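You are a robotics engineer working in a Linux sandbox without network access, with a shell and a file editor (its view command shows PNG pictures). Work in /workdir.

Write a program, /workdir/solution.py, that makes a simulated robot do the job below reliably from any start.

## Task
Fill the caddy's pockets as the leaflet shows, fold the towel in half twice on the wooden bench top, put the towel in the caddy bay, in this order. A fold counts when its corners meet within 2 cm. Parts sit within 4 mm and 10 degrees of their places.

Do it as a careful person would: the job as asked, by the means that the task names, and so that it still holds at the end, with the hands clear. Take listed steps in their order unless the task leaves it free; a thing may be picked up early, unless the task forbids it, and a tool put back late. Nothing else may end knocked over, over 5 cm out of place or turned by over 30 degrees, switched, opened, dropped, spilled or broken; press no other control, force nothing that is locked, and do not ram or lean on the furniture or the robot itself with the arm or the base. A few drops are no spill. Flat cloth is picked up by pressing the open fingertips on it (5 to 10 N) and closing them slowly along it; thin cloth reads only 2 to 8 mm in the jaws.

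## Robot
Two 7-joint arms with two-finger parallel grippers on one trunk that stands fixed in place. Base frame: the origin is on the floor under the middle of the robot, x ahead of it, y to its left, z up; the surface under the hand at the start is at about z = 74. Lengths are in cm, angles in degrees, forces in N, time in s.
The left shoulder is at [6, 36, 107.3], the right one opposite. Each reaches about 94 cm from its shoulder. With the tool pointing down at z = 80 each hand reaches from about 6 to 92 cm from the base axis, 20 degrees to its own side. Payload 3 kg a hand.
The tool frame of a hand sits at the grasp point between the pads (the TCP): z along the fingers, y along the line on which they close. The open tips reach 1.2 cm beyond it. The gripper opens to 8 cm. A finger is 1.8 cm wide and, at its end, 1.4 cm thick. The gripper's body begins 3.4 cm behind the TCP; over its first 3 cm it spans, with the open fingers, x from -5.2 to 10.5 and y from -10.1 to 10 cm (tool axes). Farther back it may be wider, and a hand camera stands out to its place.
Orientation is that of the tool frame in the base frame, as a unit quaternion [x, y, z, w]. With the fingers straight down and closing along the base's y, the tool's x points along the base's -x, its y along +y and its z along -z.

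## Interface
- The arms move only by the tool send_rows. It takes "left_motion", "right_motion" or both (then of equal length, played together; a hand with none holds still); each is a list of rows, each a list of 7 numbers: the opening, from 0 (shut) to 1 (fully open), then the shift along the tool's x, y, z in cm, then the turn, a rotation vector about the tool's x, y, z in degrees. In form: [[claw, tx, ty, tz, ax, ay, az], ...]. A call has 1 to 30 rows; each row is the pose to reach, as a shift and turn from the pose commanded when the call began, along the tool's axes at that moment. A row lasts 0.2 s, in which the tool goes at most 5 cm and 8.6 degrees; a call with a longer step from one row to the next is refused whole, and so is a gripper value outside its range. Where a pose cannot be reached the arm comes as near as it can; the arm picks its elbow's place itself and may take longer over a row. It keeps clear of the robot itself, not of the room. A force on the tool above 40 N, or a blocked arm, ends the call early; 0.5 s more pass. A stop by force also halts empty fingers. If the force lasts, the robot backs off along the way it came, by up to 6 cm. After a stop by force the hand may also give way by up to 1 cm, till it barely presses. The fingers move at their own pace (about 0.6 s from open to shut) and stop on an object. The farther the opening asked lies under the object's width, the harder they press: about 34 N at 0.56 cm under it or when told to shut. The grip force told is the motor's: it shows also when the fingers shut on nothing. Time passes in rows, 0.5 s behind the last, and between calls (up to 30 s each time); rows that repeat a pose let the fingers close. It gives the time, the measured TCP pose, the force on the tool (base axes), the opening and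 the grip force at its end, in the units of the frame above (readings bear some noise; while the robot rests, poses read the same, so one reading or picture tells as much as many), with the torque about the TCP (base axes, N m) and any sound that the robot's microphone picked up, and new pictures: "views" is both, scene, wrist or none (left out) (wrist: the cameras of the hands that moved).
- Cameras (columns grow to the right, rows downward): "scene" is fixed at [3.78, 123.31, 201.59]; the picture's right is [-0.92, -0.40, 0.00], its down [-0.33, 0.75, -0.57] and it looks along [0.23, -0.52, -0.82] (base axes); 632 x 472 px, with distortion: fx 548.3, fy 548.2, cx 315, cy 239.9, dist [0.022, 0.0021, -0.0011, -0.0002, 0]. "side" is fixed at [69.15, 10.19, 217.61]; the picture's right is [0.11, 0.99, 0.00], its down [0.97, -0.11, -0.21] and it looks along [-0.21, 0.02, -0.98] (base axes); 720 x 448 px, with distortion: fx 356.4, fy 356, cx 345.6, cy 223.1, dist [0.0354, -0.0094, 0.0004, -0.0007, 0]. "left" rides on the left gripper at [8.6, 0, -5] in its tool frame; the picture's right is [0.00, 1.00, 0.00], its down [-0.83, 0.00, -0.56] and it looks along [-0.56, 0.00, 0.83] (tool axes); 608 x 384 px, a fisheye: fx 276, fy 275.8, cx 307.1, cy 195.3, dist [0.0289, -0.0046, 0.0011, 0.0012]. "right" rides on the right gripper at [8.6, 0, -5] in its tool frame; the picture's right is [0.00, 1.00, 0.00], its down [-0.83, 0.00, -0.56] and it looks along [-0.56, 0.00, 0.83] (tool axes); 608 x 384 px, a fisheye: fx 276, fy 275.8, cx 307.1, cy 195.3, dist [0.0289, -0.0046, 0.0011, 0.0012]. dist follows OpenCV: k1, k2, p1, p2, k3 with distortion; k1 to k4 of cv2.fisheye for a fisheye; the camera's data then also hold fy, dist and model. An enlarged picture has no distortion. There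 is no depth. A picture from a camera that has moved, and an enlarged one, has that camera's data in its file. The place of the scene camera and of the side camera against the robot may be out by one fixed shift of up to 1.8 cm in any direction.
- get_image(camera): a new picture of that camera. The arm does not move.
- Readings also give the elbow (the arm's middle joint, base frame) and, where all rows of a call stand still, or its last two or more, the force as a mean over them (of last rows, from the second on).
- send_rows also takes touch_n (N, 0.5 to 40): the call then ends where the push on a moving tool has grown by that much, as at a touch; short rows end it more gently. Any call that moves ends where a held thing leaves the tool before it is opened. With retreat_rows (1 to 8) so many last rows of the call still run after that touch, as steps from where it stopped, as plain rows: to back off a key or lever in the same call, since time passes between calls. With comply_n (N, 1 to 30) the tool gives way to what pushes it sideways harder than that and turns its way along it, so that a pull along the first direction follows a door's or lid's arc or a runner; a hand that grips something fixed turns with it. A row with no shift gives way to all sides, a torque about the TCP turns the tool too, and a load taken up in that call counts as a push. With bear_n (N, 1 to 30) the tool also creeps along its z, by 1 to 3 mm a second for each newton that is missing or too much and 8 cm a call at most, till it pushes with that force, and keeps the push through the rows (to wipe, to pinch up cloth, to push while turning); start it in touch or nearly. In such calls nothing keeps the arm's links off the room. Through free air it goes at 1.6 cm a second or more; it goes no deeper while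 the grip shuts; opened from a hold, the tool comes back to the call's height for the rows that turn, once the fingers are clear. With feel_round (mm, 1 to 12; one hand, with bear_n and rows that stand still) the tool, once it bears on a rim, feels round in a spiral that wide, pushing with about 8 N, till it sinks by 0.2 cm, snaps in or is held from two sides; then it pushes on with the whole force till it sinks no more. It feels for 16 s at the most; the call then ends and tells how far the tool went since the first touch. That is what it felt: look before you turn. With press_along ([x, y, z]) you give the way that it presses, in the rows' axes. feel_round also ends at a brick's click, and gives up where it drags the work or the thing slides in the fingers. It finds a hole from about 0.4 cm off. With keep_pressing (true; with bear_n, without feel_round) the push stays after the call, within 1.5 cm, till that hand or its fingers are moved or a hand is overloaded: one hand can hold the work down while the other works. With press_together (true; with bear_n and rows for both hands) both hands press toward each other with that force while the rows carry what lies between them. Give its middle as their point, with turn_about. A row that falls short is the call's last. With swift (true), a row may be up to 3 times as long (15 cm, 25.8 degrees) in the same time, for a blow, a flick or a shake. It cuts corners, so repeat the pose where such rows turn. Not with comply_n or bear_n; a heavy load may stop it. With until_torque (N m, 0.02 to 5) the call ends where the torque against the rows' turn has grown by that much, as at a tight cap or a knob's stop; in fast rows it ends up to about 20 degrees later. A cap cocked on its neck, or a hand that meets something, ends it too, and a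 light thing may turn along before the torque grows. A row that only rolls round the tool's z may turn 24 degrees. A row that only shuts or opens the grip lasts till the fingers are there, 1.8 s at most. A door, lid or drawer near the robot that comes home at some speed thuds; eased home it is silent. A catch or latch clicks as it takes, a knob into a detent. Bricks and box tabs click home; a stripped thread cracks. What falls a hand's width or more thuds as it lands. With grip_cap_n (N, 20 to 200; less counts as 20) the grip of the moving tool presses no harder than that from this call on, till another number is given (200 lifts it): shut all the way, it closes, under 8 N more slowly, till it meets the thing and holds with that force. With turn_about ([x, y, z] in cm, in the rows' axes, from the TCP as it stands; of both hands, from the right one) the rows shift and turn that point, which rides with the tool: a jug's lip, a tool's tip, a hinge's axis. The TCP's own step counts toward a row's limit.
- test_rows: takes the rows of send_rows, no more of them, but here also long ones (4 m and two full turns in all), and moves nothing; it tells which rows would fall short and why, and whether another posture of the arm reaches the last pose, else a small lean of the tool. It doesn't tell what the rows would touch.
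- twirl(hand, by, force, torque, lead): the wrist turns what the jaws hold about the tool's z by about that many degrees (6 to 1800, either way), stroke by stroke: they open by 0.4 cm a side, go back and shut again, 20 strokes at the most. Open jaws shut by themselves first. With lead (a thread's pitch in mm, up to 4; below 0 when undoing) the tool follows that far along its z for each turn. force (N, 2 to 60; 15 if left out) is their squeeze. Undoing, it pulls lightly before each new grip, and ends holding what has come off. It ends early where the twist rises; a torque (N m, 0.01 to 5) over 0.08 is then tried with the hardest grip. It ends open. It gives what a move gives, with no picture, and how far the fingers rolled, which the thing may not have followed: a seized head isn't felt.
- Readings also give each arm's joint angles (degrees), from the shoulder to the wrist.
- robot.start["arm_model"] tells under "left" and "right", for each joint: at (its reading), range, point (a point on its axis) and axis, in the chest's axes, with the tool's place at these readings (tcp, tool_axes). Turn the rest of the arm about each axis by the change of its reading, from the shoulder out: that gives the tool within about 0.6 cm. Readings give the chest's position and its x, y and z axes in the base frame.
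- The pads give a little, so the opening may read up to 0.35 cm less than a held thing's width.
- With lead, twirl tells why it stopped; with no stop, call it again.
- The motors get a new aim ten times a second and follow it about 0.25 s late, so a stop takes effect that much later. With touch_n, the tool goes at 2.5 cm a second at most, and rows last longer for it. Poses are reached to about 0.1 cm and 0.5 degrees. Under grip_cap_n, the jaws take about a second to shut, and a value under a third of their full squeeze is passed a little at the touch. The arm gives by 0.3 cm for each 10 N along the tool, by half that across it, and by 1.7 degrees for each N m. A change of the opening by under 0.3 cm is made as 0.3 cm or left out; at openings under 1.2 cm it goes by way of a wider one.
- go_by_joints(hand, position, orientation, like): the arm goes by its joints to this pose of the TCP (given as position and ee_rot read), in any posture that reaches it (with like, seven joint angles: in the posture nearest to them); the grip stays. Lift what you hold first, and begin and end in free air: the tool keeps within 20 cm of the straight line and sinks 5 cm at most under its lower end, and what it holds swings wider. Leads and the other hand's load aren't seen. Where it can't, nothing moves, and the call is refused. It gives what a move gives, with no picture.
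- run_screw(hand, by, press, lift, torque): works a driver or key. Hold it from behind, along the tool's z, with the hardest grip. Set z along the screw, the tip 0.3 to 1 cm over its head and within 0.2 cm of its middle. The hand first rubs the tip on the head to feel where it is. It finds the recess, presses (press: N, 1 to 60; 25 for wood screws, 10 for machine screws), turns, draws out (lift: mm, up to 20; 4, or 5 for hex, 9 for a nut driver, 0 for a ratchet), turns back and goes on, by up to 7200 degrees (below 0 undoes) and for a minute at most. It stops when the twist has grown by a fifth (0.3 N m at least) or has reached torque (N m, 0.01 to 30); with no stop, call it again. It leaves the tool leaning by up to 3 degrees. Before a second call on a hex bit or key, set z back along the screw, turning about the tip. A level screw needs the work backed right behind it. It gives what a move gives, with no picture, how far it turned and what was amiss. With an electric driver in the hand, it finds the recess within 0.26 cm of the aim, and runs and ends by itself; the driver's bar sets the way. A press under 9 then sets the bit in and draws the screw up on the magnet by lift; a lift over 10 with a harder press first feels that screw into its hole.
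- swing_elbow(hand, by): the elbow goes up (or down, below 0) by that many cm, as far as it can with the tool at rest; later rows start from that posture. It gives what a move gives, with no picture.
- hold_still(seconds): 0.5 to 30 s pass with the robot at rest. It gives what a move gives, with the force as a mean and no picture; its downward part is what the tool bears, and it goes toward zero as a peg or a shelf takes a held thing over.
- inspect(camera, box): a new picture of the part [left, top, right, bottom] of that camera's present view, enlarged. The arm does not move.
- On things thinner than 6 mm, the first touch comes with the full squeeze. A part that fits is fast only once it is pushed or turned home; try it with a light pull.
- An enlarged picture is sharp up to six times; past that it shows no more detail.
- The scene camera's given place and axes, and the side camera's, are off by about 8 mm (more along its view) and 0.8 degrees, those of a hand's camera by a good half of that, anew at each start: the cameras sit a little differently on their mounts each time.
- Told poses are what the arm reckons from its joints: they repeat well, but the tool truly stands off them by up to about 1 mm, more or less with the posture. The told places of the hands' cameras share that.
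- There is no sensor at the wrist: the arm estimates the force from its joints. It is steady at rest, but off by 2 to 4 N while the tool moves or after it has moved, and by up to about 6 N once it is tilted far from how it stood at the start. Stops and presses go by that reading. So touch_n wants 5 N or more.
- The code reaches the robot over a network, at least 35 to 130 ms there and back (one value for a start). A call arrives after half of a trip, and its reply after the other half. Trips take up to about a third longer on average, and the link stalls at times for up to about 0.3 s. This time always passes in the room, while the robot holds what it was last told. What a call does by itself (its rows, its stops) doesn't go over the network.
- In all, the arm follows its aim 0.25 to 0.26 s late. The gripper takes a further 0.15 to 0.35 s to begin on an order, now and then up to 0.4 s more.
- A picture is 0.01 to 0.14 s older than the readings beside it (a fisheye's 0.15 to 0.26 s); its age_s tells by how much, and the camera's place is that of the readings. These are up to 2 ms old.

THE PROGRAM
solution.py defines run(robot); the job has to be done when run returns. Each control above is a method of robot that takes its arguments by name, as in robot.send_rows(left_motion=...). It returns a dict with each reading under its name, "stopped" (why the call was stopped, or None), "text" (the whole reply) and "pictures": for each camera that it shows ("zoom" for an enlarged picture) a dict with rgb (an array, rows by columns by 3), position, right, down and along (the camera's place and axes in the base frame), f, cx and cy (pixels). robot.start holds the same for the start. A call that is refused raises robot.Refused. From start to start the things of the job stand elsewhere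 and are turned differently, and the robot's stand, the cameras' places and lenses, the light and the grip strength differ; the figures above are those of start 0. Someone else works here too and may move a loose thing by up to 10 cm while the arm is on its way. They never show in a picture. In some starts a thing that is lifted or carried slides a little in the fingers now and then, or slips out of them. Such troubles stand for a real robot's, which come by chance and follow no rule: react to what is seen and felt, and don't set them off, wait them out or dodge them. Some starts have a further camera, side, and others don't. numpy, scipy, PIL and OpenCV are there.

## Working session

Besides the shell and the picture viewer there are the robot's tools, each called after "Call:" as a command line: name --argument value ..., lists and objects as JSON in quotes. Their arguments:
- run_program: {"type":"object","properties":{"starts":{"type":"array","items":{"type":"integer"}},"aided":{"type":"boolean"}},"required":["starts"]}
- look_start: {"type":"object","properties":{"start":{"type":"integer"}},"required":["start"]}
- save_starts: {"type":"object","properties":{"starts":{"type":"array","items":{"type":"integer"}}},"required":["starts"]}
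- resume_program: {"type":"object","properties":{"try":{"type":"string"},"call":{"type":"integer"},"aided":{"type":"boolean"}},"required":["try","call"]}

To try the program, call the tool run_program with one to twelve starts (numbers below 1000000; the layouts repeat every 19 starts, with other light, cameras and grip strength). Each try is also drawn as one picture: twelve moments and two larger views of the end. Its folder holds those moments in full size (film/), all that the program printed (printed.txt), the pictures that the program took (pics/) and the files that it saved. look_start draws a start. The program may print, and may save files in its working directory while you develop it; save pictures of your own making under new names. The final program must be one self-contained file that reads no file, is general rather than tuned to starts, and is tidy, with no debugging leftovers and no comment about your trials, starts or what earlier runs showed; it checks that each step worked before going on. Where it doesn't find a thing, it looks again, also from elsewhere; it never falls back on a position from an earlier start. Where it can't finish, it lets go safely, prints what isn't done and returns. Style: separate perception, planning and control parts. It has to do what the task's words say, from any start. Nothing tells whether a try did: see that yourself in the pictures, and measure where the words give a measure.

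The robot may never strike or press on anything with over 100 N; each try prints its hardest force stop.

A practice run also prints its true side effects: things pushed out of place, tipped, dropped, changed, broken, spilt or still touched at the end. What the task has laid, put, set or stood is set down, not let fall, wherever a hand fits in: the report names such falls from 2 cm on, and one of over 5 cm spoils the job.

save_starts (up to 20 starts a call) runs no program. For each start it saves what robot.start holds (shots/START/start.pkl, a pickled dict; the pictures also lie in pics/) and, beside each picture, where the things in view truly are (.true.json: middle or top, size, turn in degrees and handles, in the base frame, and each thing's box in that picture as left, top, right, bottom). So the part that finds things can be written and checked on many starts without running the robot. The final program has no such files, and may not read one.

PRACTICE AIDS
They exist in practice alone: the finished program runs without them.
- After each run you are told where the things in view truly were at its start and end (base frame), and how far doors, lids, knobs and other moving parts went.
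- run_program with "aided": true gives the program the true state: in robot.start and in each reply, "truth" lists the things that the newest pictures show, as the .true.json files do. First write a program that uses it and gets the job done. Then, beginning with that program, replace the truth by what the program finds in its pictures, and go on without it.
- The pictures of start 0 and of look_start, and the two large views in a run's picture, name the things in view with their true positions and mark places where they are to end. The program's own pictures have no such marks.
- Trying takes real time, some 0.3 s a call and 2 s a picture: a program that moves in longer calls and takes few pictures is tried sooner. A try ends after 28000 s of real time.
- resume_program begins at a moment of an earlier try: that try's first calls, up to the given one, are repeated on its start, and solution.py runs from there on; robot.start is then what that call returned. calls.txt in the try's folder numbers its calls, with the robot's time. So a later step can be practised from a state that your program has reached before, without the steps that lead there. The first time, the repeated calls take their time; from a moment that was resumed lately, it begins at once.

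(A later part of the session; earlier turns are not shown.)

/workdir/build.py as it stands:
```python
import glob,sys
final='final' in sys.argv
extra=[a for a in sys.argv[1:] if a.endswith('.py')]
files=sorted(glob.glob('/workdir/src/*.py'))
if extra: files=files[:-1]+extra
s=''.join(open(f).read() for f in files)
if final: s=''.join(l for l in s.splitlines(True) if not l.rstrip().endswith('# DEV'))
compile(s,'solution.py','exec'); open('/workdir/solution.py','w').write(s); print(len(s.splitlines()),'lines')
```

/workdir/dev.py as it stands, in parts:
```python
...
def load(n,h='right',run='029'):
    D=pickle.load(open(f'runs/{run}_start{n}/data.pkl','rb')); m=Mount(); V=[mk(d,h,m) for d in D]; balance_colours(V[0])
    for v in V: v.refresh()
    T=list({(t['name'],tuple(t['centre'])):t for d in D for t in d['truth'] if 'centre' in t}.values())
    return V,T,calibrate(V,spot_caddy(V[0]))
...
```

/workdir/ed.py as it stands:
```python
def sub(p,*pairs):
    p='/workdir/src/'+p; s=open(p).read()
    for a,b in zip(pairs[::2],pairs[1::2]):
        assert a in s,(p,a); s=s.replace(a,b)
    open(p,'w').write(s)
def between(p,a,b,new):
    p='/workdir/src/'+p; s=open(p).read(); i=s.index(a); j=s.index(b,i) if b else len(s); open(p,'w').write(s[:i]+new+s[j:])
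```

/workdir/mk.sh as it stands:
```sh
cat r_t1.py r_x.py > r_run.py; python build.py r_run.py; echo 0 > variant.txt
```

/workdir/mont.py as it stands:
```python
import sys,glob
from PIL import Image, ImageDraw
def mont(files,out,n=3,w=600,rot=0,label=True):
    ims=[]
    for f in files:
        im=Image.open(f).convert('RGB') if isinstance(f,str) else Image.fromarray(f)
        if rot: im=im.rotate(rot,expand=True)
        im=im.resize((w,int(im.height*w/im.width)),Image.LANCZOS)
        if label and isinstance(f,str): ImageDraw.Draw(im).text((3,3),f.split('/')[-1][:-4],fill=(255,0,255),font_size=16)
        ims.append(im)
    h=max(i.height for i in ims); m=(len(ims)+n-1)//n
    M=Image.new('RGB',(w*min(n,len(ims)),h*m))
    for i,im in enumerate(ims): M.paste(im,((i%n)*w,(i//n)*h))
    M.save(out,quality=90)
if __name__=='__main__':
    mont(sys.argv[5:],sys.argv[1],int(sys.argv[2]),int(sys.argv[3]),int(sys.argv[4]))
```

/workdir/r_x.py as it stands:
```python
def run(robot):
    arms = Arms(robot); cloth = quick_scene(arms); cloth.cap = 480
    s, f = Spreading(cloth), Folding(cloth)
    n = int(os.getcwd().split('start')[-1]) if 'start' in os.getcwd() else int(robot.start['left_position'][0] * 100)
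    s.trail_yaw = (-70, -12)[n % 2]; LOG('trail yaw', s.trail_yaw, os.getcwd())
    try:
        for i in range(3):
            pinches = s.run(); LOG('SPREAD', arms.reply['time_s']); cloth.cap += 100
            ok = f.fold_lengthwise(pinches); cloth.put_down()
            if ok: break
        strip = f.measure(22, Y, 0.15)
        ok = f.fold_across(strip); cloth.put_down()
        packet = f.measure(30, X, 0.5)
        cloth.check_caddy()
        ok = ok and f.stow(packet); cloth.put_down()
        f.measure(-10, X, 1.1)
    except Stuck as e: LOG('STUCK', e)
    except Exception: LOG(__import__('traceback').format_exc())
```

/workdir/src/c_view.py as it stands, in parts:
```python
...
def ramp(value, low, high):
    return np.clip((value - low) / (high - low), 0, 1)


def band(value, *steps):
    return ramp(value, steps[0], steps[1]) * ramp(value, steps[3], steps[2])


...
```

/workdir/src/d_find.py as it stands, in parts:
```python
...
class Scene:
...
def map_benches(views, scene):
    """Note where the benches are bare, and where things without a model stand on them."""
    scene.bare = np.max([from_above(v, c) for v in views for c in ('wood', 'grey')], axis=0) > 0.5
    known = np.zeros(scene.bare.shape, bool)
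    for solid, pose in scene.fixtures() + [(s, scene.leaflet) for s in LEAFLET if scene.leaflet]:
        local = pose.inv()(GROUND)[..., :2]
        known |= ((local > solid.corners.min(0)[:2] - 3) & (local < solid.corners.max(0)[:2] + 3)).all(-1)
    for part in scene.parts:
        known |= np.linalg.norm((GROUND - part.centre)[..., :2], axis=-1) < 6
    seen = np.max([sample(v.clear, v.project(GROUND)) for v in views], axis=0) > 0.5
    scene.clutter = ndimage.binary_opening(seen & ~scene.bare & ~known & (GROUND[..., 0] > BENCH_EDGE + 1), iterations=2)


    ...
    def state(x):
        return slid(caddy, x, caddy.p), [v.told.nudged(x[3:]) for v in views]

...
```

```bash
cd /workdir; python - <<'E'
import pickle, numpy as np, cv2, glob
ims=[]
for r in sorted(glob.glob('runs/038_*')):
    p,R,leaf,bare,clutter,wall,m=pickle.load(open(r+'/state.pkl','rb'))
    im=np.zeros(bare.shape+(3,),np.uint8); im[bare]=(150,150,150); im[clutter]=(0,0,255); print(r,bare.shape)
    ims.append(cv2.resize(im,None,fx=1.6,fy=1.6,interpolation=cv2.INTER_NEAREST))
cv2.imwrite('v/m.png',np.vstack([np.hstack(ims[:3]),np.hstack(ims[3:])]))
E
grep -n "^GROUND" src/*.py; ls runs/038_start0/pics | head -12; python mont.py v/m2.png 3 500 0 $(ls runs/038_start0/pics/*_left.png | head -6); sed -n 18,50p src/c_view.py
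```

```text
runs/038_start0 (136, 320)
runs/038_start1 (136, 320)
runs/038_start10 (136, 320)
runs/038_start14 (136, 320)
runs/038_start4 (136, 320)
runs/038_start9 (136, 320)
src/d_find.py:7:GROUND = np.stack(np.meshgrid(np.arange(22, 90, 0.5), np.arange(-75, 85, 0.5), [TABLE], indexing='ij'), -1)[:, :, 0]
000_left.json
000_left.png
000_right.json
000_right.png
000_scene.json
000_scene.png
000_side.json
000_side.png
004_right.json
004_right.png
006_right.json
006_right.png
def colour_map(rgb, name):
    """How much each pixel looks like a colour class, from 0 to 1."""
    r, g, b = np.moveaxis(rgb, -1, 0)
    top = rgb.max(-1)
    scale = top + 20
    chroma = (top - rgb.min(-1)) / scale
    if name == 'green':
        return ramp((g - np.maximum(r, b)) / scale, 0.04, 0.24)
    if name == 'blue':
        return ramp((b - r) / scale, 0.18, 0.42) * ramp((b - g) / scale, 0.08, 0.2) * ramp((g - r) / scale, -0.02, 0.06)
    if name == 'purple':
        return ramp((b - g) / scale, 0.1, 0.35) * ramp((r - g) / scale, 0.02, 0.1)
    if name == 'yellow':
        return ramp((g - b) / (g + 20), 0.36, 0.52) * ramp(g / (r + 1), 0.68, 0.78) * ramp(g / (r + 1), 1.25, 1.1)
    if name == 'red':
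        return ramp((r - g) / scale, 0.3, 0.55) * ramp((g - b) / scale, 0.12, 0.05) * ramp((r - b) / scale, 0.2, 0.4)
    if name == 'orange':
        return ramp((r - g) / scale, 0.2, 0.42) * ramp((g - b) / scale, 0.04, 0.1)
    if name == 'foam':
        return ramp(top, 170, 100) * ramp((r - b) / scale, 0.45, 0.15)
    if name == 'black':
        return ramp(top, 85, 45) * ramp(chroma, 0.5, 0.35)
    if name == 'white':
        return ramp(top, 90, 140) * ramp(chroma, 0.25, 0.14) * ramp((r - b) / scale, -0.05, 0.0)
    if name == 'grey':
        return ramp(top, 80, 110) * ramp(chroma, 0.25, 0.12)
    if name == 'brown':
        return band(g / (r + 1), 0.66, 0.72, 0.81, 0.86) * band(b / (g + 1), 0.6, 0.67, 0.85, 0.92) * ramp(r, 50, 80)
    if name == 'wood':
        return band(g / (r + 1), 0.8, 0.85, 0.96, 1.0) * band(b / (g + 1), 0.5, 0.58, 0.85, 0.92) * ramp(r, 60, 100)
    raise KeyError(name)
```

View /workdir/v/m.png

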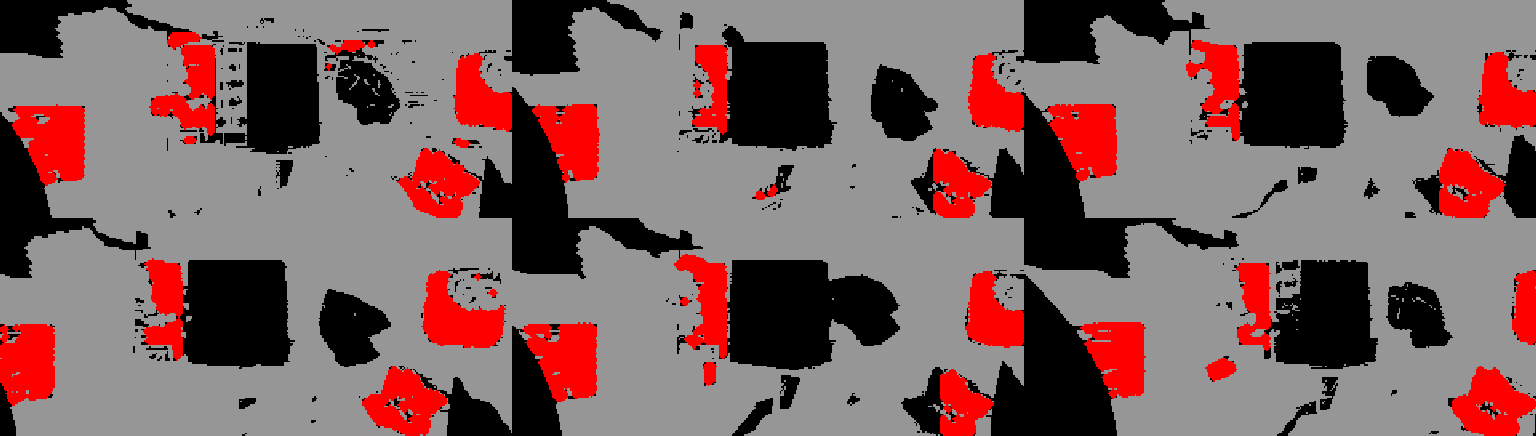

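View /workdir/v/m2.png

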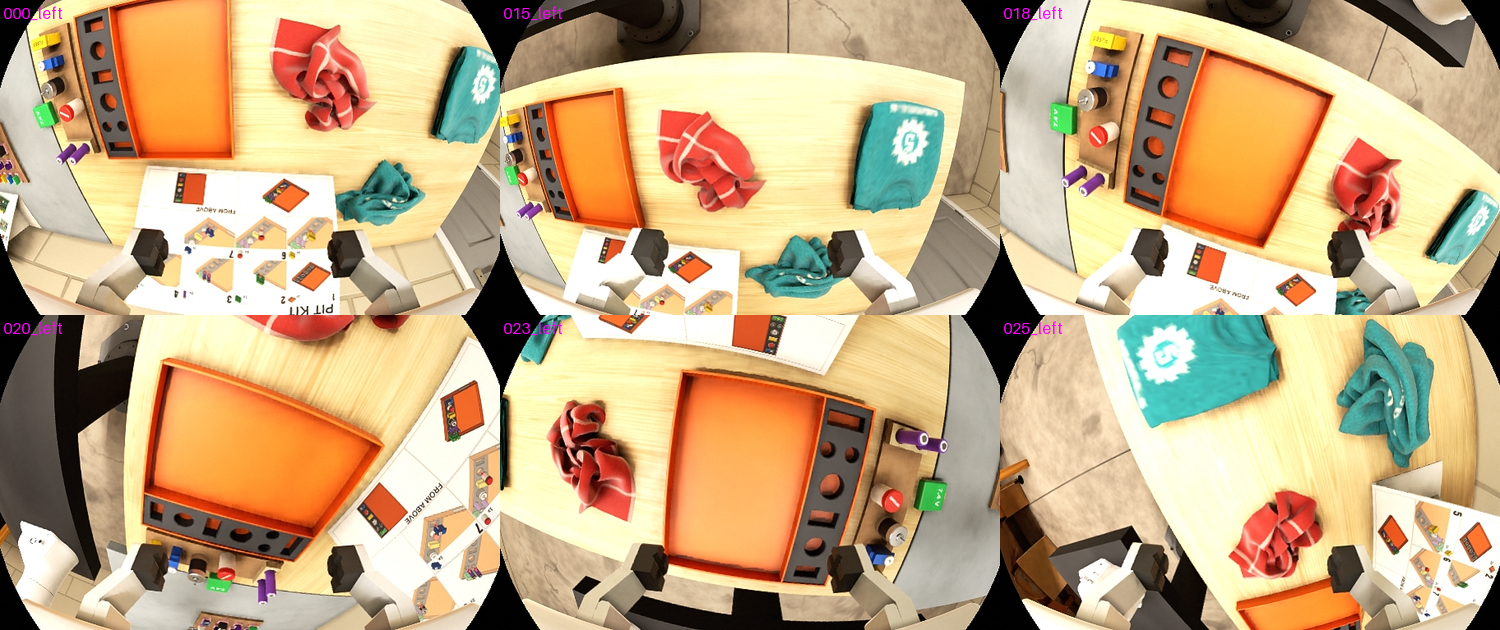

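```bash
cd /workdir; python - <<'E'
from ed import *
sub('c_view.py',"""    raise KeyError(name)""","""    if name == 'glare':
        return ramp(np.minimum(r, g), 200, 220) * band(b / (g + 1), 0.5, 0.58, 0.92, 0.97)
    raise KeyError(name)""")
sub('d_find.py',"for c in ('wood', 'grey')]","for c in ('wood', 'glare', 'grey')]")
E
sh mk.sh
```

```text
2345 lines
```

Call:
run_program --starts '[38,39,40,41,42,43,46,47,48,49,52,53]' --aided true

```text
start 38: the program ran to its end; ended at 573 s after 301 calls; force stops 1, the hardest at 40 N; side effects: none; picture: runs/090_start38/film.png
truly, at the start (base frame, cm): spare servo middle [42.7, -13.2, 77.2], turned -90.0 degrees; grease pot middle [53.1, -10.1, 77.6], turned -118.0 degrees; fuse case middle [38.1, -13.2, 77.3], turned -90.0 degrees; spare motor middle [47.7, -13.2, 78.5], turned -90.0 degrees; purple cell middle [62.9, -11.0, 78.6], turned -90.0 degrees; purple cell middle [62.9, -15.4, 78.6], turned -90.0 degrees; battery pack middle [54.4, -23.1, 75.0], turned -175.0 degrees; towel middle [50.5, 39.5, 76.1], its own corners [[55.9, 37.6, 74.1], [53.2, 50.4, 75.6], [51.2, 48.2, 74.1], [39.9, 30.4, 74.1]], 25% lying open; wooden bench top top [67.5, 37.0, 74.0], turned 90.0 degrees; caddy bay top [50.5, 13.0, 74.6], turned -90.0 degrees; spares board middle [50.5, -13.2, 75.2], turned -90.0 degrees; pit caddy middle [50.5, 9.0, 75.5], turned -90.0 degrees; cube relay middle [62.7, -51.1, 76.9], turned -90.0 degrees; driver module middle [68.3, -51.3, 76.6], turned -90.0 degrees; green fuse middle [73.9, -50.7, 76.7], turned -90.0 degrees; processor module middle [57.1, -52.8, 76.4], turned -90.0 degrees
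truly, at the end (base frame, cm): spare servo middle [42.7, -13.2, 77.2], turned -90.0 degrees; grease pot middle [53.1, -10.1, 77.6], turned -118.0 degrees; fuse case middle [38.1, -13.2, 77.3], turned -90.0 degrees; spare motor middle [47.7, -13.2, 78.5], turned -90.0 degrees; purple cell middle [62.9, -11.0, 78.6], turned -90.0 degrees; purple cell middle [62.9, -15.4, 78.6], turned -90.0 degrees; battery pack middle [54.4, -23.1, 75.0], turned -175.0 degrees; towel middle [50.4, 11.1, 75.1], its own corners [[39.4, 16.3, 74.7], [39.4, 14.6, 74.8], [39.8, 12.8, 76.2], [42.7, 15.3, 76.3]], 26% lying open; wooden bench top top [67.5, 37.0, 74.0], turned 90.0 degrees; caddy bay top [50.5, 13.0, 74.6], turned -90.0 degrees; spares board middle [50.5, -13.2, 75.2], turned -90.0 degrees; pit caddy middle [50.5, 9.0, 75.5], turned -90.0 degrees; pit kit leaflet middle [80.0, 23.4, 87.3], turned -94.0 degrees; processor module middle [57.1, -52.8, 76.4], turned -90.0 degrees; cube relay middle [62.7, -51.1, 76.9], turned -90.0 degrees

start 39: the program ran to its end; ended at 505 s after 253 calls; force stops 1, the hardest at 40 N; side effects: none; picture: runs/090_start39/film.png
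truly, at the start (base frame, cm): spare servo middle [42.7, -13.2, 77.2], turned -90.0 degrees; grease pot middle [53.1, -13.2, 77.6], turned -90.0 degrees; fuse case middle [33.2, -6.3, 75.1], turned 42.0 degrees; spare motor middle [47.6, -10.3, 78.5], turned -105.0 degrees; purple cell middle [62.9, -11.0, 78.6], turned -90.0 degrees; purple cell middle [62.9, -15.4, 78.6], turned -90.0 degrees; battery pack middle [58.0, -13.2, 78.7], turned -90.0 degrees; towel middle [54.8, 45.4, 75.9], its own corners [[59.0, 45.1, 74.1], [61.9, 56.2, 74.1], [54.7, 58.2, 74.1], [41.8, 39.1, 74.1]], 31% lying open; wooden bench top top [67.5, 37.0, 74.0], turned 90.0 degrees; caddy bay top [50.5, 13.0, 74.6], turned -90.0 degrees; pit caddy middle [50.5, 9.0, 75.5], turned -90.0 degrees; spares board middle [50.5, -13.2, 75.2], turned -90.0 degrees; pit kit leaflet middle [79.9, 22.0, 87.3], turned -86.0 degrees; team t-shirt middle [78.5, 60.8, 76.6], its own corners (two of the hem, then the upper outer ends) [[84.0, 63.1, 74.6], [81.4, 58.5, 74.2], [77.6, 64.2, 74.1], [78.6, 46.2, 74.7]], the middle of its top edge [74.5, 57.0, 74.2], 20% lying open
truly, at the end (base frame, cm): spare servo middle [42.7, -13.2, 77.2], turned -90.0 degrees; grease pot middle [53.1, -13.2, 77.6], turned -90.0 degrees; fuse case middle [33.2, -6.3, 75.1], turned 42.0 degrees; spare motor middle [47.6, -10.3, 78.5], turned -105.0 degrees; purple cell middle [62.9, -11.0, 78.6], turned -90.0 degrees; purple cell middle [62.9, -15.4, 78.6], turned -90.0 degrees; battery pack middle [58.0, -13.2, 78.7], turned -90.0 degrees; towel middle [50.3, 49.4, 75.9], its own corners [[44.5, 45.6, 74.1], [46.7, 58.8, 76.7], [49.4, 61.1, 74.2], [46.9, 46.6, 75.5]], 21% lying open; wooden bench top top [67.5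, 37.0, 74.0], turned 90.0 degrees; caddy bay top [50.5, 13.0, 74.6], turned -90.0 degrees; folded team t-shirt middle [48.9, 77.7, 77.1], turned -89.0 degrees; folded team t-shirt middle [49.8, 78.2, 75.0], turned -91.0 degrees; spares board middle [50.5, -13.2, 75.2], turned -90.0 degrees; team t-shirt middle [78.5, 60.8, 76.6], its own corners (two of the hem, then the upper outer ends) [[84.0, 63.1, 74.6], [81.4, 58.5, 74.2], [77.6, 64.2, 74.1], [78.6, 46.2, 74.7]], the middle of its top edge [74.5, 57.0, 74.2], 20% lying open; pit caddy middle [50.5, 9.0, 75.5], turned -90.0 degrees; processor module middle [57.1, -52.8, 76.4], turned -90.0 degrees

start 40: the program ran to its end; ended at 503 s after 287 calls; force stops 0; side effects: none; picture: runs/090_start40/film.png
truly, at the start (base frame, cm): spare servo middle [44.0, -21.8, 75.0], turned -19.0 degrees; grease pot middle [56.8, -9.5, 77.6], turned 35.0 degrees; fuse case middle [36.4, -13.7, 77.3], turned 28.0 degrees; spare motor middle [47.7, -13.2, 78.5], turned -90.0 degrees; purple cell middle [62.9, -11.0, 78.6], turned -90.0 degrees; purple cell middle [62.9, -15.4, 78.6], turned -90.0 degrees; battery pack middle [54.8, -17.6, 78.7], turned -174.0 degrees; towel middle [52.2, 44.2, 75.9], its own corners [[57.3, 44.0, 74.1], [56.6, 54.1, 74.1], [54.0, 54.0, 74.1], [40.0, 39.6, 74.1]], 32% lying open; wooden bench top top [67.5, 37.0, 74.0], turned 90.0 degrees; caddy bay top [50.5, 12.9, 74.6], turned -90.0 degrees; pit kit leaflet middle [79.1, 20.9, 87.3], turned -94.0 degrees; spares board middle [50.5, -13.2, 75.2], turned -90.0 degrees; pit caddy middle [50.5, 9.0, 75.5], turned -90.0 degrees; team t-shirt middle [78.5, 60.8, 76.6], its own corners (two of the hem, then the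 upper outer ends) [[84.0, 63.1, 74.6], [81.4, 58.4, 74.2], [77.6, 64.2, 74.1], [78.7, 46.2, 74.7]], the middle of its top edge [74.5, 57.0, 74.2], 20% lying open
truly, at the end (base frame, cm): spare servo middle [44.0, -21.8, 75.0], turned -19.0 degrees; grease pot middle [56.8, -9.5, 77.6], turned 35.0 degrees; fuse case middle [36.4, -13.7, 77.3], turned 28.0 degrees; spare motor middle [47.7, -13.2, 78.5], turned -90.0 degrees; purple cell middle [62.9, -11.0, 78.6], turned -90.0 degrees; purple cell middle [62.9, -15.4, 78.6], turned -90.0 degrees; battery pack middle [54.8, -17.6, 78.7], turned -174.0 degrees; towel middle [47.7, 45.7, 74.2], its own corners [[35.6, 66.1, 74.1], [59.4, 60.7, 76.0], [58.8, 29.5, 75.8], [36.9, 29.5, 75.7]], 86% lying open; wooden bench top top [67.5, 37.0, 74.0], turned 90.0 degrees; caddy bay top [50.5, 12.9, 74.6], turned -90.0 degrees; folded team t-shirt middle [49.2, 77.8, 77.1], turned -88.0 degrees; team t-shirt middle [78.5, 60.8, 76.6], its own corners (two of the hem, then the upper outer ends) [[84.0, 63.1, 74.6], [81.4, 58.4, 74.2], [77.6, 64.2, 74.1], [78.7, 46.2, 74.7]], the middle of its top edge [74.5, 57.0, 74.2], 20% lying open; folded team t-shirt middle [49.9, 78.2, 75.0], turned -91.0 degrees; spares board middle [50.5, -13.2, 75.2], turned -90.0 degrees; pit caddy middle [50.5, 9.0, 75.5], turned -90.0 degrees; processor module middle [57.1, -52.8, 76.4], turned -90.0 degrees

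start 41: the program ran to its end; ended at 521 s after 298 calls; force stops 1, the hardest at 40 N; side effects: shop towel is still touched; picture: runs/090_start41/film.png
truly, at the start (base frame, cm): spare servo middle [46.2, -16.8, 77.2], turned 16.0 degrees; grease pot middle [52.4, -15.8, 77.6], turned 5.0 degrees; fuse case middle [35.1, -20.6, 75.1], turned 160.0 degrees; spare motor middle [48.2, -9.2, 78.5], turned 167.0 degrees; purple cell middle [54.4, -11.2, 78.6], turned -104.0 degrees; purple cell middle [69.5, -16.7, 75.0], turned -93.0 degrees; battery pack middle [57.9, -12.9, 78.7], turned -92.0 degrees; towel middle [52.5, 35.1, 76.1], its own corners [[56.4, 35.0, 74.1], [60.5, 42.7, 76.9], [53.2, 43.9, 74.1], [42.4, 27.0, 74.1]], 24% lying open; wooden bench top top [67.5, 37.0, 74.0], turned 90.0 degrees; caddy bay top [50.5, 12.9, 74.6], turned -90.0 degrees; pit caddy middle [50.5, 9.0, 75.5], turned -90.0 degrees; pit kit leaflet middle [80.2, 21.5, 87.3], turned -85.0 degrees; spares board middle [50.4, -12.6, 75.2], turned -92.0 degrees
truly, at the end (base frame, cm): spare servo middle [46.2, -16.8, 77.2], turned 16.0 degrees; grease pot middle [52.4, -15.8, 77.6], turned 5.0 degrees; fuse case middle [35.1, -20.6, 75.1], turned 160.0 degrees; spare motor middle [48.2, -9.2, 78.5], turned 167.0 degrees; purple cell middle [54.4, -11.2, 78.6], turned -104.0 degrees; purple cell middle [69.5, -16.7, 75.0], turned -93.0 degrees; battery pack middle [57.9, -12.9, 78.7], turned -92.0 degrees; towel middle [53.2, 45.6, 74.8], its own corners [[60.6, 65.1, 74.1], [41.6, 54.7, 74.1], [57.4, 28.6, 74.2], [40.9, 37.7, 75.3]], 45% lying open; wooden bench top top [67.5, 37.0, 74.0], turned 90.0 degrees; caddy bay top [50.5, 12.9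, 74.6], turned -90.0 degrees; folded team t-shirt middle [49.0, 77.7, 77.1], turned -89.0 degrees; folded team t-shirt middle [49.8, 78.2, 75.0], turned -91.0 degrees; team t-shirt middle [78.5, 60.8, 76.6], its own corners (two of the hem, then the upper outer ends) [[84.0, 63.1, 74.6], [81.4, 58.4, 74.2], [77.6, 64.2, 74.1], [78.7, 46.2, 74.7]], the middle of its top edge [74.5, 57.0, 74.2], 20% lying open; pit caddy middle [50.5, 9.0, 75.5], turned -90.0 degrees; pit kit leaflet middle [80.2, 21.5, 87.3], turned -85.0 degrees; spares board middle [50.4, -12.6, 75.2], turned -92.0 degrees

start 42: the program ran to its end; ended at 350 s after 172 calls; force stops 0; side effects: none; picture: runs/090_start42/film.png
truly, at the start (base frame, cm): spare servo middle [42.7, -13.2, 77.2], turned -90.0 degrees; grease pot middle [53.5, -16.1, 77.6], turned -141.0 degrees; fuse case middle [36.0, -17.2, 77.3], turned 131.0 degrees; spare motor middle [47.7, -13.2, 78.5], turned -90.0 degrees; purple cell middle [47.2, -21.6, 75.0], turned -176.0 degrees; purple cell middle [69.8, -12.9, 75.1], turned -91.0 degrees; battery pack middle [58.9, -16.4, 78.7], turned 81.0 degrees; towel middle [50.9, 35.7, 75.7], its own corners [[56.0, 35.6, 74.1], [56.3, 45.2, 77.2], [48.8, 45.8, 74.1], [41.6, 23.5, 74.1]], 30% lying open; wooden bench top top [67.5, 37.0, 74.0], turned 90.0 degrees; caddy bay top [50.5, 12.9, 74.6], turned -90.0 degrees; spares board middle [50.5, -13.2, 75.2], turned -90.0 degrees; pit caddy middle [50.5, 9.0, 75.5], turned -90.0 degrees; pit kit leaflet middle [80.3, 20.8, 87.3], turned -99.0 degrees; team t-shirt middle [78.5, 60.8, 76.6], its own corners (two of the hem, then the upper outer ends) [[84.0, 63.1, 74.6], [81.4, 58.4, 74.2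], [77.6, 64.2, 74.1], [78.7, 46.2, 74.7]], the middle of its top edge [74.5, 57.0, 74.2], 20% lying open
truly, at the end (base frame, cm): spare servo middle [42.7, -13.2, 77.2], turned -90.0 degrees; grease pot middle [53.5, -16.1, 77.6], turned -141.0 degrees; fuse case middle [36.0, -17.2, 77.3], turned 131.0 degrees; spare motor middle [47.7, -13.2, 78.5], turned -90.0 degrees; purple cell middle [47.2, -21.6, 75.0], turned -176.0 degrees; purple cell middle [69.8, -12.9, 75.1], turned -91.0 degrees; battery pack middle [58.9, -16.4, 78.7], turned 81.0 degrees; towel middle [50.5, 12.0, 75.2], its own corners [[41.4, 18.6, 74.7], [42.4, 18.0, 75.4], [38.9, 14.4, 74.7], [41.2, 17.9, 74.7]], 27% lying open; wooden bench top top [67.5, 37.0, 74.0], turned 90.0 degrees; caddy bay top [50.5, 12.9, 74.6], turned -90.0 degrees; spares board middle [50.5, -13.2, 75.2], turned -90.0 degrees; pit caddy middle [50.5, 9.0, 75.5], turned -90.0 degrees; pit kit leaflet middle [80.3, 20.8, 87.3], turned -99.0 degrees; processor module middle [57.1, -52.8, 76.4], turned -90.0 degrees; cube relay middle [62.7, -51.2, 76.9], turned -90.0 degrees

start 43: the program ran to its end; ended at 487 s after 286 calls; force stops 1, the hardest at 40 N; side effects: none; picture: runs/090_start43/film.png
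truly, at the start (base frame, cm): spare servo middle [42.7, -13.2, 77.2], turned -90.0 degrees; grease pot middle [38.2, -9.7, 77.6], turned 153.0 degrees; fuse case middle [37.9, -19.7, 76.8], turned 127.0 degrees; spare motor middle [48.9, -12.0, 78.5], turned 73.0 degrees; purple cell middle [62.9, -11.0, 78.6], turned -90.0 degrees; purple cell middle [62.9, -15.4, 78.6], turned -90.0 degrees; battery pack middle [58.0, -13.2, 78.7], turned -90.0 degrees; towel middle [49.2, 39.3, 76.3], its own corners [[54.3, 40.2, 74.1], [52.4, 51.7, 75.2], [55.0, 40.7, 78.5], [40.0, 29.4, 74.1]], 24% lying open; wooden bench top top [67.5, 37.0, 74.0], turned 90.0 degrees; caddy bay top [50.5, 13.0, 74.6], turned -90.0 degrees; spares board middle [50.5, -13.2, 75.2], turned -90.0 degrees; pit caddy middle [50.5, 9.0, 75.5], turned -90.0 degrees; cube relay middle [62.7, -51.1, 76.9], turned -90.0 degrees; pit kit leaflet middle [82.2, 23.5, 87.3], turned -85.0 degrees; processor module middle [57.1, -52.8, 76.4], turned -90.0 degrees; driver module middle [68.3, -51.3, 76.6], turned -90.0 degrees
truly, at the end (base frame, cm): spare servo middle [42.7, -13.2, 77.2], turned -90.0 degrees; grease pot middle [38.2, -9.7, 77.6], turned 153.0 degrees; fuse case middle [37.9, -19.7, 76.8], turned 127.0 degrees; spare motor middle [48.9, -12.0, 78.5], turned 73.0 degrees; purple cell middle [62.9, -11.0, 78.6], turned -90.0 degrees; purple cell middle [62.9, -15.4, 78.6], turned -90.0 degrees; battery pack middle [58.0, -13.2, 78.7], turned -90.0 degrees; towel middle [45.9, 50.5, 75.5], its own corners [[52.4, 52.4, 75.6], [49.3, 47.5, 75.0], [38.6, 35.4, 74.1], [47.3, 43.9, 76.4]], 28% lying open; wooden bench top top [67.5, 37.0, 74.0], turned 90.0 degrees; caddy bay top [50.5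, 13.0, 74.6], turned -90.0 degrees; folded team t-shirt middle [48.9, 77.7, 77.1], turned -89.0 degrees; folded team t-shirt middle [49.8, 78.2, 75.0], turned -91.0 degrees; team t-shirt middle [78.5, 60.8, 76.6], its own corners (two of the hem, then the upper outer ends) [[84.0, 63.1, 74.6], [81.4, 58.5, 74.2], [77.6, 64.2, 74.1], [78.6, 46.2, 74.7]], the middle of its top edge [74.5, 57.0, 74.2], 20% lying open; spares board middle [50.5, -13.2, 75.2], turned -90.0 degrees; pit caddy middle [50.5, 9.0, 75.5], turned -90.0 degrees; processor module middle [57.1, -52.8, 76.4], turned -90.0 degrees

start 46: the program ran to its end; ended at 258 s after 122 calls; force stops 1, the hardest at 40 N; side effects: none; picture: runs/090_start46/film.png
truly, at the start (base frame, cm): spare servo middle [42.7, -23.2, 77.2], turned -90.0 degrees; grease pot middle [53.1, -23.2, 77.6], turned -90.0 degrees; fuse case middle [38.1, -23.2, 77.3], turned -90.0 degrees; spare motor middle [47.7, -23.2, 78.5], turned -90.0 degrees; purple cell middle [62.9, -21.0, 78.6], turned -90.0 degrees; purple cell middle [53.6, -19.1, 78.6], turned 79.0 degrees; battery pack middle [59.0, -27.6, 78.7], turned 101.0 degrees; towel middle [52.0, 27.7, 76.4], its own corners [[56.3, 28.9, 74.1], [53.9, 37.5, 77.1], [54.2, 24.8, 80.7], [42.1, 21.7, 74.1]], 24% lying open; wooden bench top top [67.5, 27.0, 74.0], turned 90.0 degrees; caddy bay top [50.5, 3.0, 74.6], turned -90.0 degrees; pit kit leaflet middle [79.2, 14.2, 87.3], turned -90.0 degrees; spares board middle [50.5, -23.2, 75.2], turned -90.0 degrees; pit caddy middle [50.5, -1.0, 75.5], turned -90.0 degrees
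truly, at the end (base frame, cm): spare servo middle [42.7, -23.2, 77.2], turned -90.0 degrees; grease pot middle [53.1, -23.2, 77.6], turned -90.0 degrees; fuse case middle [38.1, -23.2, 77.3], turned -90.0 degrees; spare motor middle [47.7, -23.2, 78.5], turned -90.0 degrees; purple cell middle [62.9, -21.0, 78.6], turned -90.0 degrees; purple cell middle [53.6, -19.1, 78.6], turned 79.0 degrees; battery pack middle [59.0, -27.6, 78.7], turned 101.0 degrees; towel middle [42.2, 34.8, 74.3], its own corners [[37.2, 53.7, 74.1], [36.9, 54.7, 74.1], [36.7, 15.4, 75.4], [37.5, 15.2, 75.3]], 50% lying open; wooden bench top top [67.5, 27.0, 74.0], turned 90.0 degrees; caddy bay top [50.5, 3.0, 74.6], turned -90.0 degrees; spares board middle [50.5, -23.2, 75.2], turned -90.0 degrees; pit caddy middle [50.5, -1.0, 75.5], turned -90.0 degrees; pit kit leaflet middle [79.2, 14.2, 87.3], turned -90.0 degrees; processor module middle [57.1, -62.8, 76.4], turned -90.0 degrees; cube relay middle [62.7, -61.1, 76.9], turned -90.0 degrees

start 47: the program ran to its end; ended at 528 s after 273 calls; force stops 0; side effects: none; picture: runs/090_start47/film.png
truly, at the start (base frame, cm): spare servo middle [42.7, -3.2, 77.2], turned -90.0 degrees; grease pot middle [53.1, -3.2, 77.6], turned -90.0 degrees; fuse case middle [38.1, -3.2, 77.3], turned -90.0 degrees; spare motor middle [47.7, -3.2, 78.5], turned -90.0 degrees; purple cell middle [54.4, 3.9, 77.5], turned 73.0 degrees; purple cell middle [49.1, -11.2, 75.0], turned -1.0 degrees; battery pack middle [68.1, -12.8, 75.0], turned -156.0 degrees; towel middle [52.3, 48.5, 76.1], its own corners [[57.5, 46.5, 74.1], [57.4, 59.9, 77.2], [48.6, 55.7, 74.1], [42.9, 38.4, 74.1]], 27% lying open; wooden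 bench top top [67.5, 47.0, 74.0], turned 90.0 degrees; caddy bay top [50.5, 23.0, 74.6], turned -90.0 degrees; spares board middle [50.5, -3.2, 75.2], turned -90.0 degrees; pit caddy middle [50.5, 19.0, 75.5], turned -90.0 degrees; pit kit leaflet middle [79.4, 30.6, 87.3], turned -93.0 degrees
truly, at the end (base frame, cm): spare servo middle [42.7, -3.2, 77.2], turned -90.0 degrees; grease pot middle [53.1, -3.2, 77.6], turned -90.0 degrees; fuse case middle [38.1, -3.2, 77.3], turned -90.0 degrees; spare motor middle [47.7, -3.2, 78.5], turned -90.0 degrees; purple cell middle [54.4, 3.9, 77.5], turned 73.0 degrees; purple cell middle [49.1, -11.2, 75.0], turned -1.0 degrees; battery pack middle [68.1, -12.8, 75.0], turned -156.0 degrees; towel middle [50.5, 22.3, 75.3], its own corners [[40.3, 24.6, 75.8], [41.4, 24.9, 75.4], [41.5, 31.1, 74.7], [40.8, 26.0, 74.8]], 29% lying open; wooden bench top top [67.5, 47.0, 74.0], turned 90.0 degrees; caddy bay top [50.5, 23.0, 74.6], turned -90.0 degrees; spares board middle [50.5, -3.2, 75.2], turned -90.0 degrees; pit caddy middle [50.5, 19.0, 75.5], turned -90.0 degrees; pit kit leaflet middle [79.4, 30.6, 87.3], turned -93.0 degrees; processor module middle [57.1, -42.8, 76.4], turned -90.0 degrees; cube relay middle [62.7, -41.2, 76.9], turned -90.0 degrees

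start 48: the program ran to its end; ended at 256 s after 109 calls; force stops 1, the hardest at 40 N; side effects: none; picture: runs/090_start48/film.png
truly, at the start (base frame, cm): spare servo middle [43.5, -20.9, 75.0], turned 11.0 degrees; grease pot middle [55.8, -21.7, 75.6], turned -1.0 degrees; fuse case middle [36.2, -15.5, 77.3], turned 76.0 degrees; spare motor middle [47.7, -13.2, 78.5], turned -90.0 degrees; purple cell middle [51.6, -6.1, 77.5], turned -112.0 degrees; purple cell middle [62.9, -15.4, 78.6], turned -90.0 degrees; battery pack middle [58.0, -13.2, 78.7], turned -90.0 degrees; towel middle [47.7, 41.5, 76.1], its own corners [[51.8, 41.7, 74.1], [51.8, 52.9, 74.1], [53.7, 45.0, 77.9], [45.4, 34.4, 75.9]], 24% lying open; wooden bench top top [67.5, 37.0, 74.0], turned 90.0 degrees; caddy bay top [50.5, 13.0, 74.6], turned -90.0 degrees; spares board middle [50.5, -13.2, 75.2], turned -90.0 degrees; pit caddy middle [50.5, 9.1, 75.5], turned -90.0 degrees; team t-shirt middle [78.5, 60.8, 76.6], its own corners (two of the hem, then the upper outer ends) [[84.0, 63.1, 74.6], [81.4, 58.5, 74.2], [77.6, 64.2, 74.1], [78.6, 46.2, 74.7]], the middle of its top edge [74.5, 57.0, 74.2], 20% lying open; pit kit leaflet middle [83.1, 22.3, 87.3], turned -98.0 degrees; folded team t-shirt middle [48.9, 77.7, 77.1], turned -89.0 degrees
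truly, at the end (base frame, cm): spare servo middle [43.5, -20.9, 75.0], turned 11.0 degrees; grease pot middle [55.8, -21.7, 75.6], turned -1.0 degrees; fuse case middle [36.2, -15.5, 77.3], turned 76.0 degrees; spare motor middle [47.7, -13.2, 78.5], turned -90.0 degrees; purple cell middle [51.6, -6.1, 77.5], turned -112.0 degrees; purple cell middle [62.9, -15.4, 78.6], turned -90.0 degrees; battery pack middle [58.0, -13.2, 78.7], turned -90.0 degrees; towel middle [50.1, 12.3, 75.0], its own corners [[40.2, 18.1, 75.2], [42.4, 20.2, 76.0], [40.2, 18.2, 74.7], [40.2, 18.1, 74.9]], 28% lying open; wooden bench top top [67.5, 37.0, 74.0], turned 90.0 degrees; caddy bay top [50.5, 13.0, 74.6], turned -90.0 degrees; spares board middle [50.5, -13.2, 75.2], turned -90.0 degrees; pit caddy middle [50.5, 9.1, 75.5], turned -90.0 degrees; processor module middle [57.1, -52.8, 76.4], turned -90.0 degrees; pit kit leaflet middle [83.1, 22.3, 87.3], turned -98.0 degrees; cube relay middle [62.7, -51.1, 76.9], turned -90.0 degrees

start 49: the program ran to its end; ended at 246 s after 107 calls; force stops 0; side effects: none; picture: runs/090_start49/film.png
truly, at the start (base frame, cm): spare servo middle [42.5, -15.3, 77.2], turned -111.0 degrees; grease pot middle [53.1, -13.2, 77.6], turned -90.0 degrees; fuse case middle [36.4, -11.2, 77.3], turned 123.0 degrees; spare motor middle [49.6, -23.7, 75.8], turned 175.0 degrees; purple cell middle [62.9, -11.0, 78.6], turned -90.0 degrees; purple cell middle [48.1, -9.1, 78.6], turned -145.0 degrees; battery pack middle [58.0, -13.2, 78.7], turned -90.0 degrees; towel middle [52.4, 38.2, 76.0], its own corners [[57.0, 38.3, 74.1], [63.3, 45.2, 76.3], [51.5, 47.0, 76.0], [42.3, 31.0, 74.1]], 28% lying open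; wooden bench top top [67.5, 37.0, 74.0], turned 90.0 degrees; caddy bay top [50.5, 12.9, 74.6], turned -90.0 degrees; spares board middle [50.5, -13.2, 75.2], turned -90.0 degrees; pit caddy middle [50.5, 9.0, 75.5], turned -90.0 degrees; pit kit leaflet middle [79.0, 23.9, 87.3], turned -86.0 degrees; cube relay middle [62.7, -51.2, 76.9], turned -90.0 degrees; driver module middle [68.3, -51.4, 76.6], turned -90.0 degrees
truly, at the end (base frame, cm): spare servo middle [42.5, -15.3, 77.2], turned -111.0 degrees; grease pot middle [53.1, -13.2, 77.6], turned -90.0 degrees; fuse case middle [36.4, -11.2, 77.3], turned 123.0 degrees; spare motor middle [49.6, -23.7, 75.8], turned 175.0 degrees; purple cell middle [62.9, -11.0, 78.6], turned -90.0 degrees; purple cell middle [48.1, -9.1, 78.6], turned -145.0 degrees; battery pack middle [58.0, -13.2, 78.7], turned -90.0 degrees; towel middle [51.2, 12.3, 75.2], its own corners [[42.3, 18.6, 74.8], [42.2, 18.2, 75.4], [39.6, 16.4, 74.7], [42.4, 19.2, 74.7]], 25% lying open; wooden bench top top [67.5, 37.0, 74.0], turned 90.0 degrees; caddy bay top [50.5, 12.9, 74.6], turned -90.0 degrees; spares board middle [50.5, -13.2, 75.2], turned -90.0 degrees; pit caddy middle [50.5, 9.0, 75.5], turned -90.0 degrees; pit kit leaflet middle [79.0, 23.9, 87.3], turned -86.0 degrees; processor module middle [57.1, -52.8, 76.4], turned -90.0 degrees; cube relay middle [62.7, -51.2, 76.9], turned -90.0 degrees

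start 52: the program ran to its end; ended at 489 s after 277 calls; force stops 1, the hardest at 40 N; side effects: none; picture: runs/090_start52/film.png
truly, at the start (base frame, cm): spare servo middle [42.7, -23.8, 77.2], turned -91.0 degrees; grease pot middle [53.1, -23.9, 77.6], turned -91.0 degrees; fuse case middle [36.7, -25.1, 77.3], turned -69.0 degrees; spare motor middle [47.7, -23.9, 78.5], turned -91.0 degrees; purple cell middle [62.9, -21.9, 78.6], turned -91.0 degrees; purple cell middle [50.7, -16.5, 77.2], turned -118.0 degrees; battery pack middle [58.0, -24.0, 78.7], turned -91.0 degrees; towel middle [57.1, 34.0, 75.8], its own corners [[62.0, 33.4, 74.1], [65.2, 42.5, 77.4], [55.6, 47.1, 74.1], [43.9, 26.6, 74.1]], 31% lying open; wooden bench top top [67.5, 27.0, 74.0], turned 90.0 degrees; caddy bay top [50.5, 3.0, 74.6], turned -90.0 degrees; spares board middle [50.5, -23.9, 75.2], turned -91.0 degrees; pit caddy middle [50.5, -0.9, 75.5], turned -90.0 degrees; pit kit leaflet middle [84.4, 12.8, 87.3], turned -86.0 degrees; cube relay middle [62.7, -61.2, 76.9], turned -90.0 degrees
truly, at the end (base frame, cm): spare servo middle [42.7, -23.8, 77.2], turned -91.0 degrees; grease pot middle [53.1, -23.9, 77.6], turned -91.0 degrees; fuse case middle [36.7, -25.1, 77.3], turned -69.0 degrees; spare motor middle [47.7, -23.9, 78.5], turned -91.0 degrees; purple cell middle [62.9, -21.9, 78.6], turned -91.0 degrees; purple cell middle [50.7, -16.5, 77.2], turned -118.0 degrees; battery pack middle [58.0, -24.0, 78.7], turned -91.0 degrees; towel middle [46.3, 38.9, 75.6], its own corners [[51.0, 36.5, 74.6], [52.4, 50.0, 76.1], [50.3, 32.1, 74.1], [40.4, 28.8, 75.6]], 27% lying open; wooden bench top top [67.5, 27.0, 74.0], turned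 90.0 degrees; caddy bay top [50.5, 3.0, 74.6], turned -90.0 degrees; folded team t-shirt middle [49.2, 68.2, 77.1], turned -86.0 degrees; folded team t-shirt middle [49.9, 68.3, 75.0], turned -91.0 degrees; team t-shirt middle [78.5, 50.8, 76.6], its own corners (two of the hem, then the upper outer ends) [[84.0, 53.1, 74.6], [81.4, 48.4, 74.2], [77.6, 54.2, 74.1], [78.7, 36.2, 74.7]], the middle of its top edge [74.5, 47.0, 74.2], 20% lying open; spares board middle [50.5, -23.9, 75.2], turned -91.0 degrees; pit caddy middle [50.5, -0.9, 75.5], turned -90.0 degrees; processor module middle [57.1, -62.8, 76.4], turned -90.0 degrees

start 53: the program ran to its end; ended at 266 s after 112 calls; force stops 1, the hardest at 40 N; side effects: none; picture: runs/090_start53/film.png
truly, at the start (base frame, cm): spare servo middle [42.0, -15.2, 77.2], turned 78.0 degrees; grease pot middle [53.1, -13.2, 77.6], turned -90.0 degrees; fuse case middle [35.4, -19.8, 76.8], turned -119.0 degrees; spare motor middle [47.7, -13.2, 78.5], turned -90.0 degrees; purple cell middle [37.4, -9.1, 78.6], turned -129.0 degrees; purple cell middle [62.9, -15.4, 78.6], turned -90.0 degrees; battery pack middle [58.0, -13.2, 78.7], turned -90.0 degrees; towel middle [54.5, 44.0, 76.0], its own corners [[58.8, 44.0, 74.1], [58.8, 53.7, 77.3], [55.2, 56.3, 74.1], [43.0, 34.9, 74.1]], 31% lying open; wooden bench top top [67.5, 37.0, 74.0], turned 90.0 degrees; caddy bay top [50.5, 13.0, 74.6], turned -90.0 degrees; spares board middle [50.5, -13.2, 75.2], turned -90.0 degrees; pit caddy middle [50.5, 9.0, 75.5], turned -90.0 degrees; pit kit leaflet middle [83.6, 21.6, 87.3], turned -94.0 degrees; team t-shirt middle [78.5, 60.8, 76.6], its own corners (two of the hem, then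 the upper outer ends) [[84.0, 63.1, 74.6], [81.4, 58.5, 74.2], [77.6, 64.2, 74.1], [78.6, 46.2, 74.7]], the middle of its top edge [74.5, 57.0, 74.2], 20% lying open
truly, at the end (base frame, cm): spare servo middle [42.0, -15.2, 77.2], turned 78.0 degrees; grease pot middle [53.1, -13.2, 77.6], turned -90.0 degrees; fuse case middle [35.4, -19.8, 76.8], turned -119.0 degrees; spare motor middle [47.7, -13.2, 78.5], turned -90.0 degrees; purple cell middle [37.4, -9.1, 78.6], turned -129.0 degrees; purple cell middle [62.9, -15.4, 78.6], turned -90.0 degrees; battery pack middle [58.0, -13.2, 78.7], turned -90.0 degrees; towel middle [51.3, 13.5, 75.4], its own corners [[41.1, 19.9, 75.3], [42.9, 20.7, 75.1], [40.6, 16.9, 74.7], [42.2, 17.3, 75.3]], 27% lying open; wooden bench top top [67.5, 37.0, 74.0], turned 90.0 degrees; caddy bay top [50.5, 13.0, 74.6], turned -90.0 degrees; spares board middle [50.5, -13.2, 75.2], turned -90.0 degrees; pit caddy middle [50.5, 9.0, 75.5], turned -90.0 degrees; processor module middle [57.1, -52.8, 76.4], turned -90.0 degrees; pit kit leaflet middle [83.6, 21.6, 87.3], turned -94.0 degrees; cube relay middle [62.7, -51.1, 76.9], turned -90.0 degrees
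```

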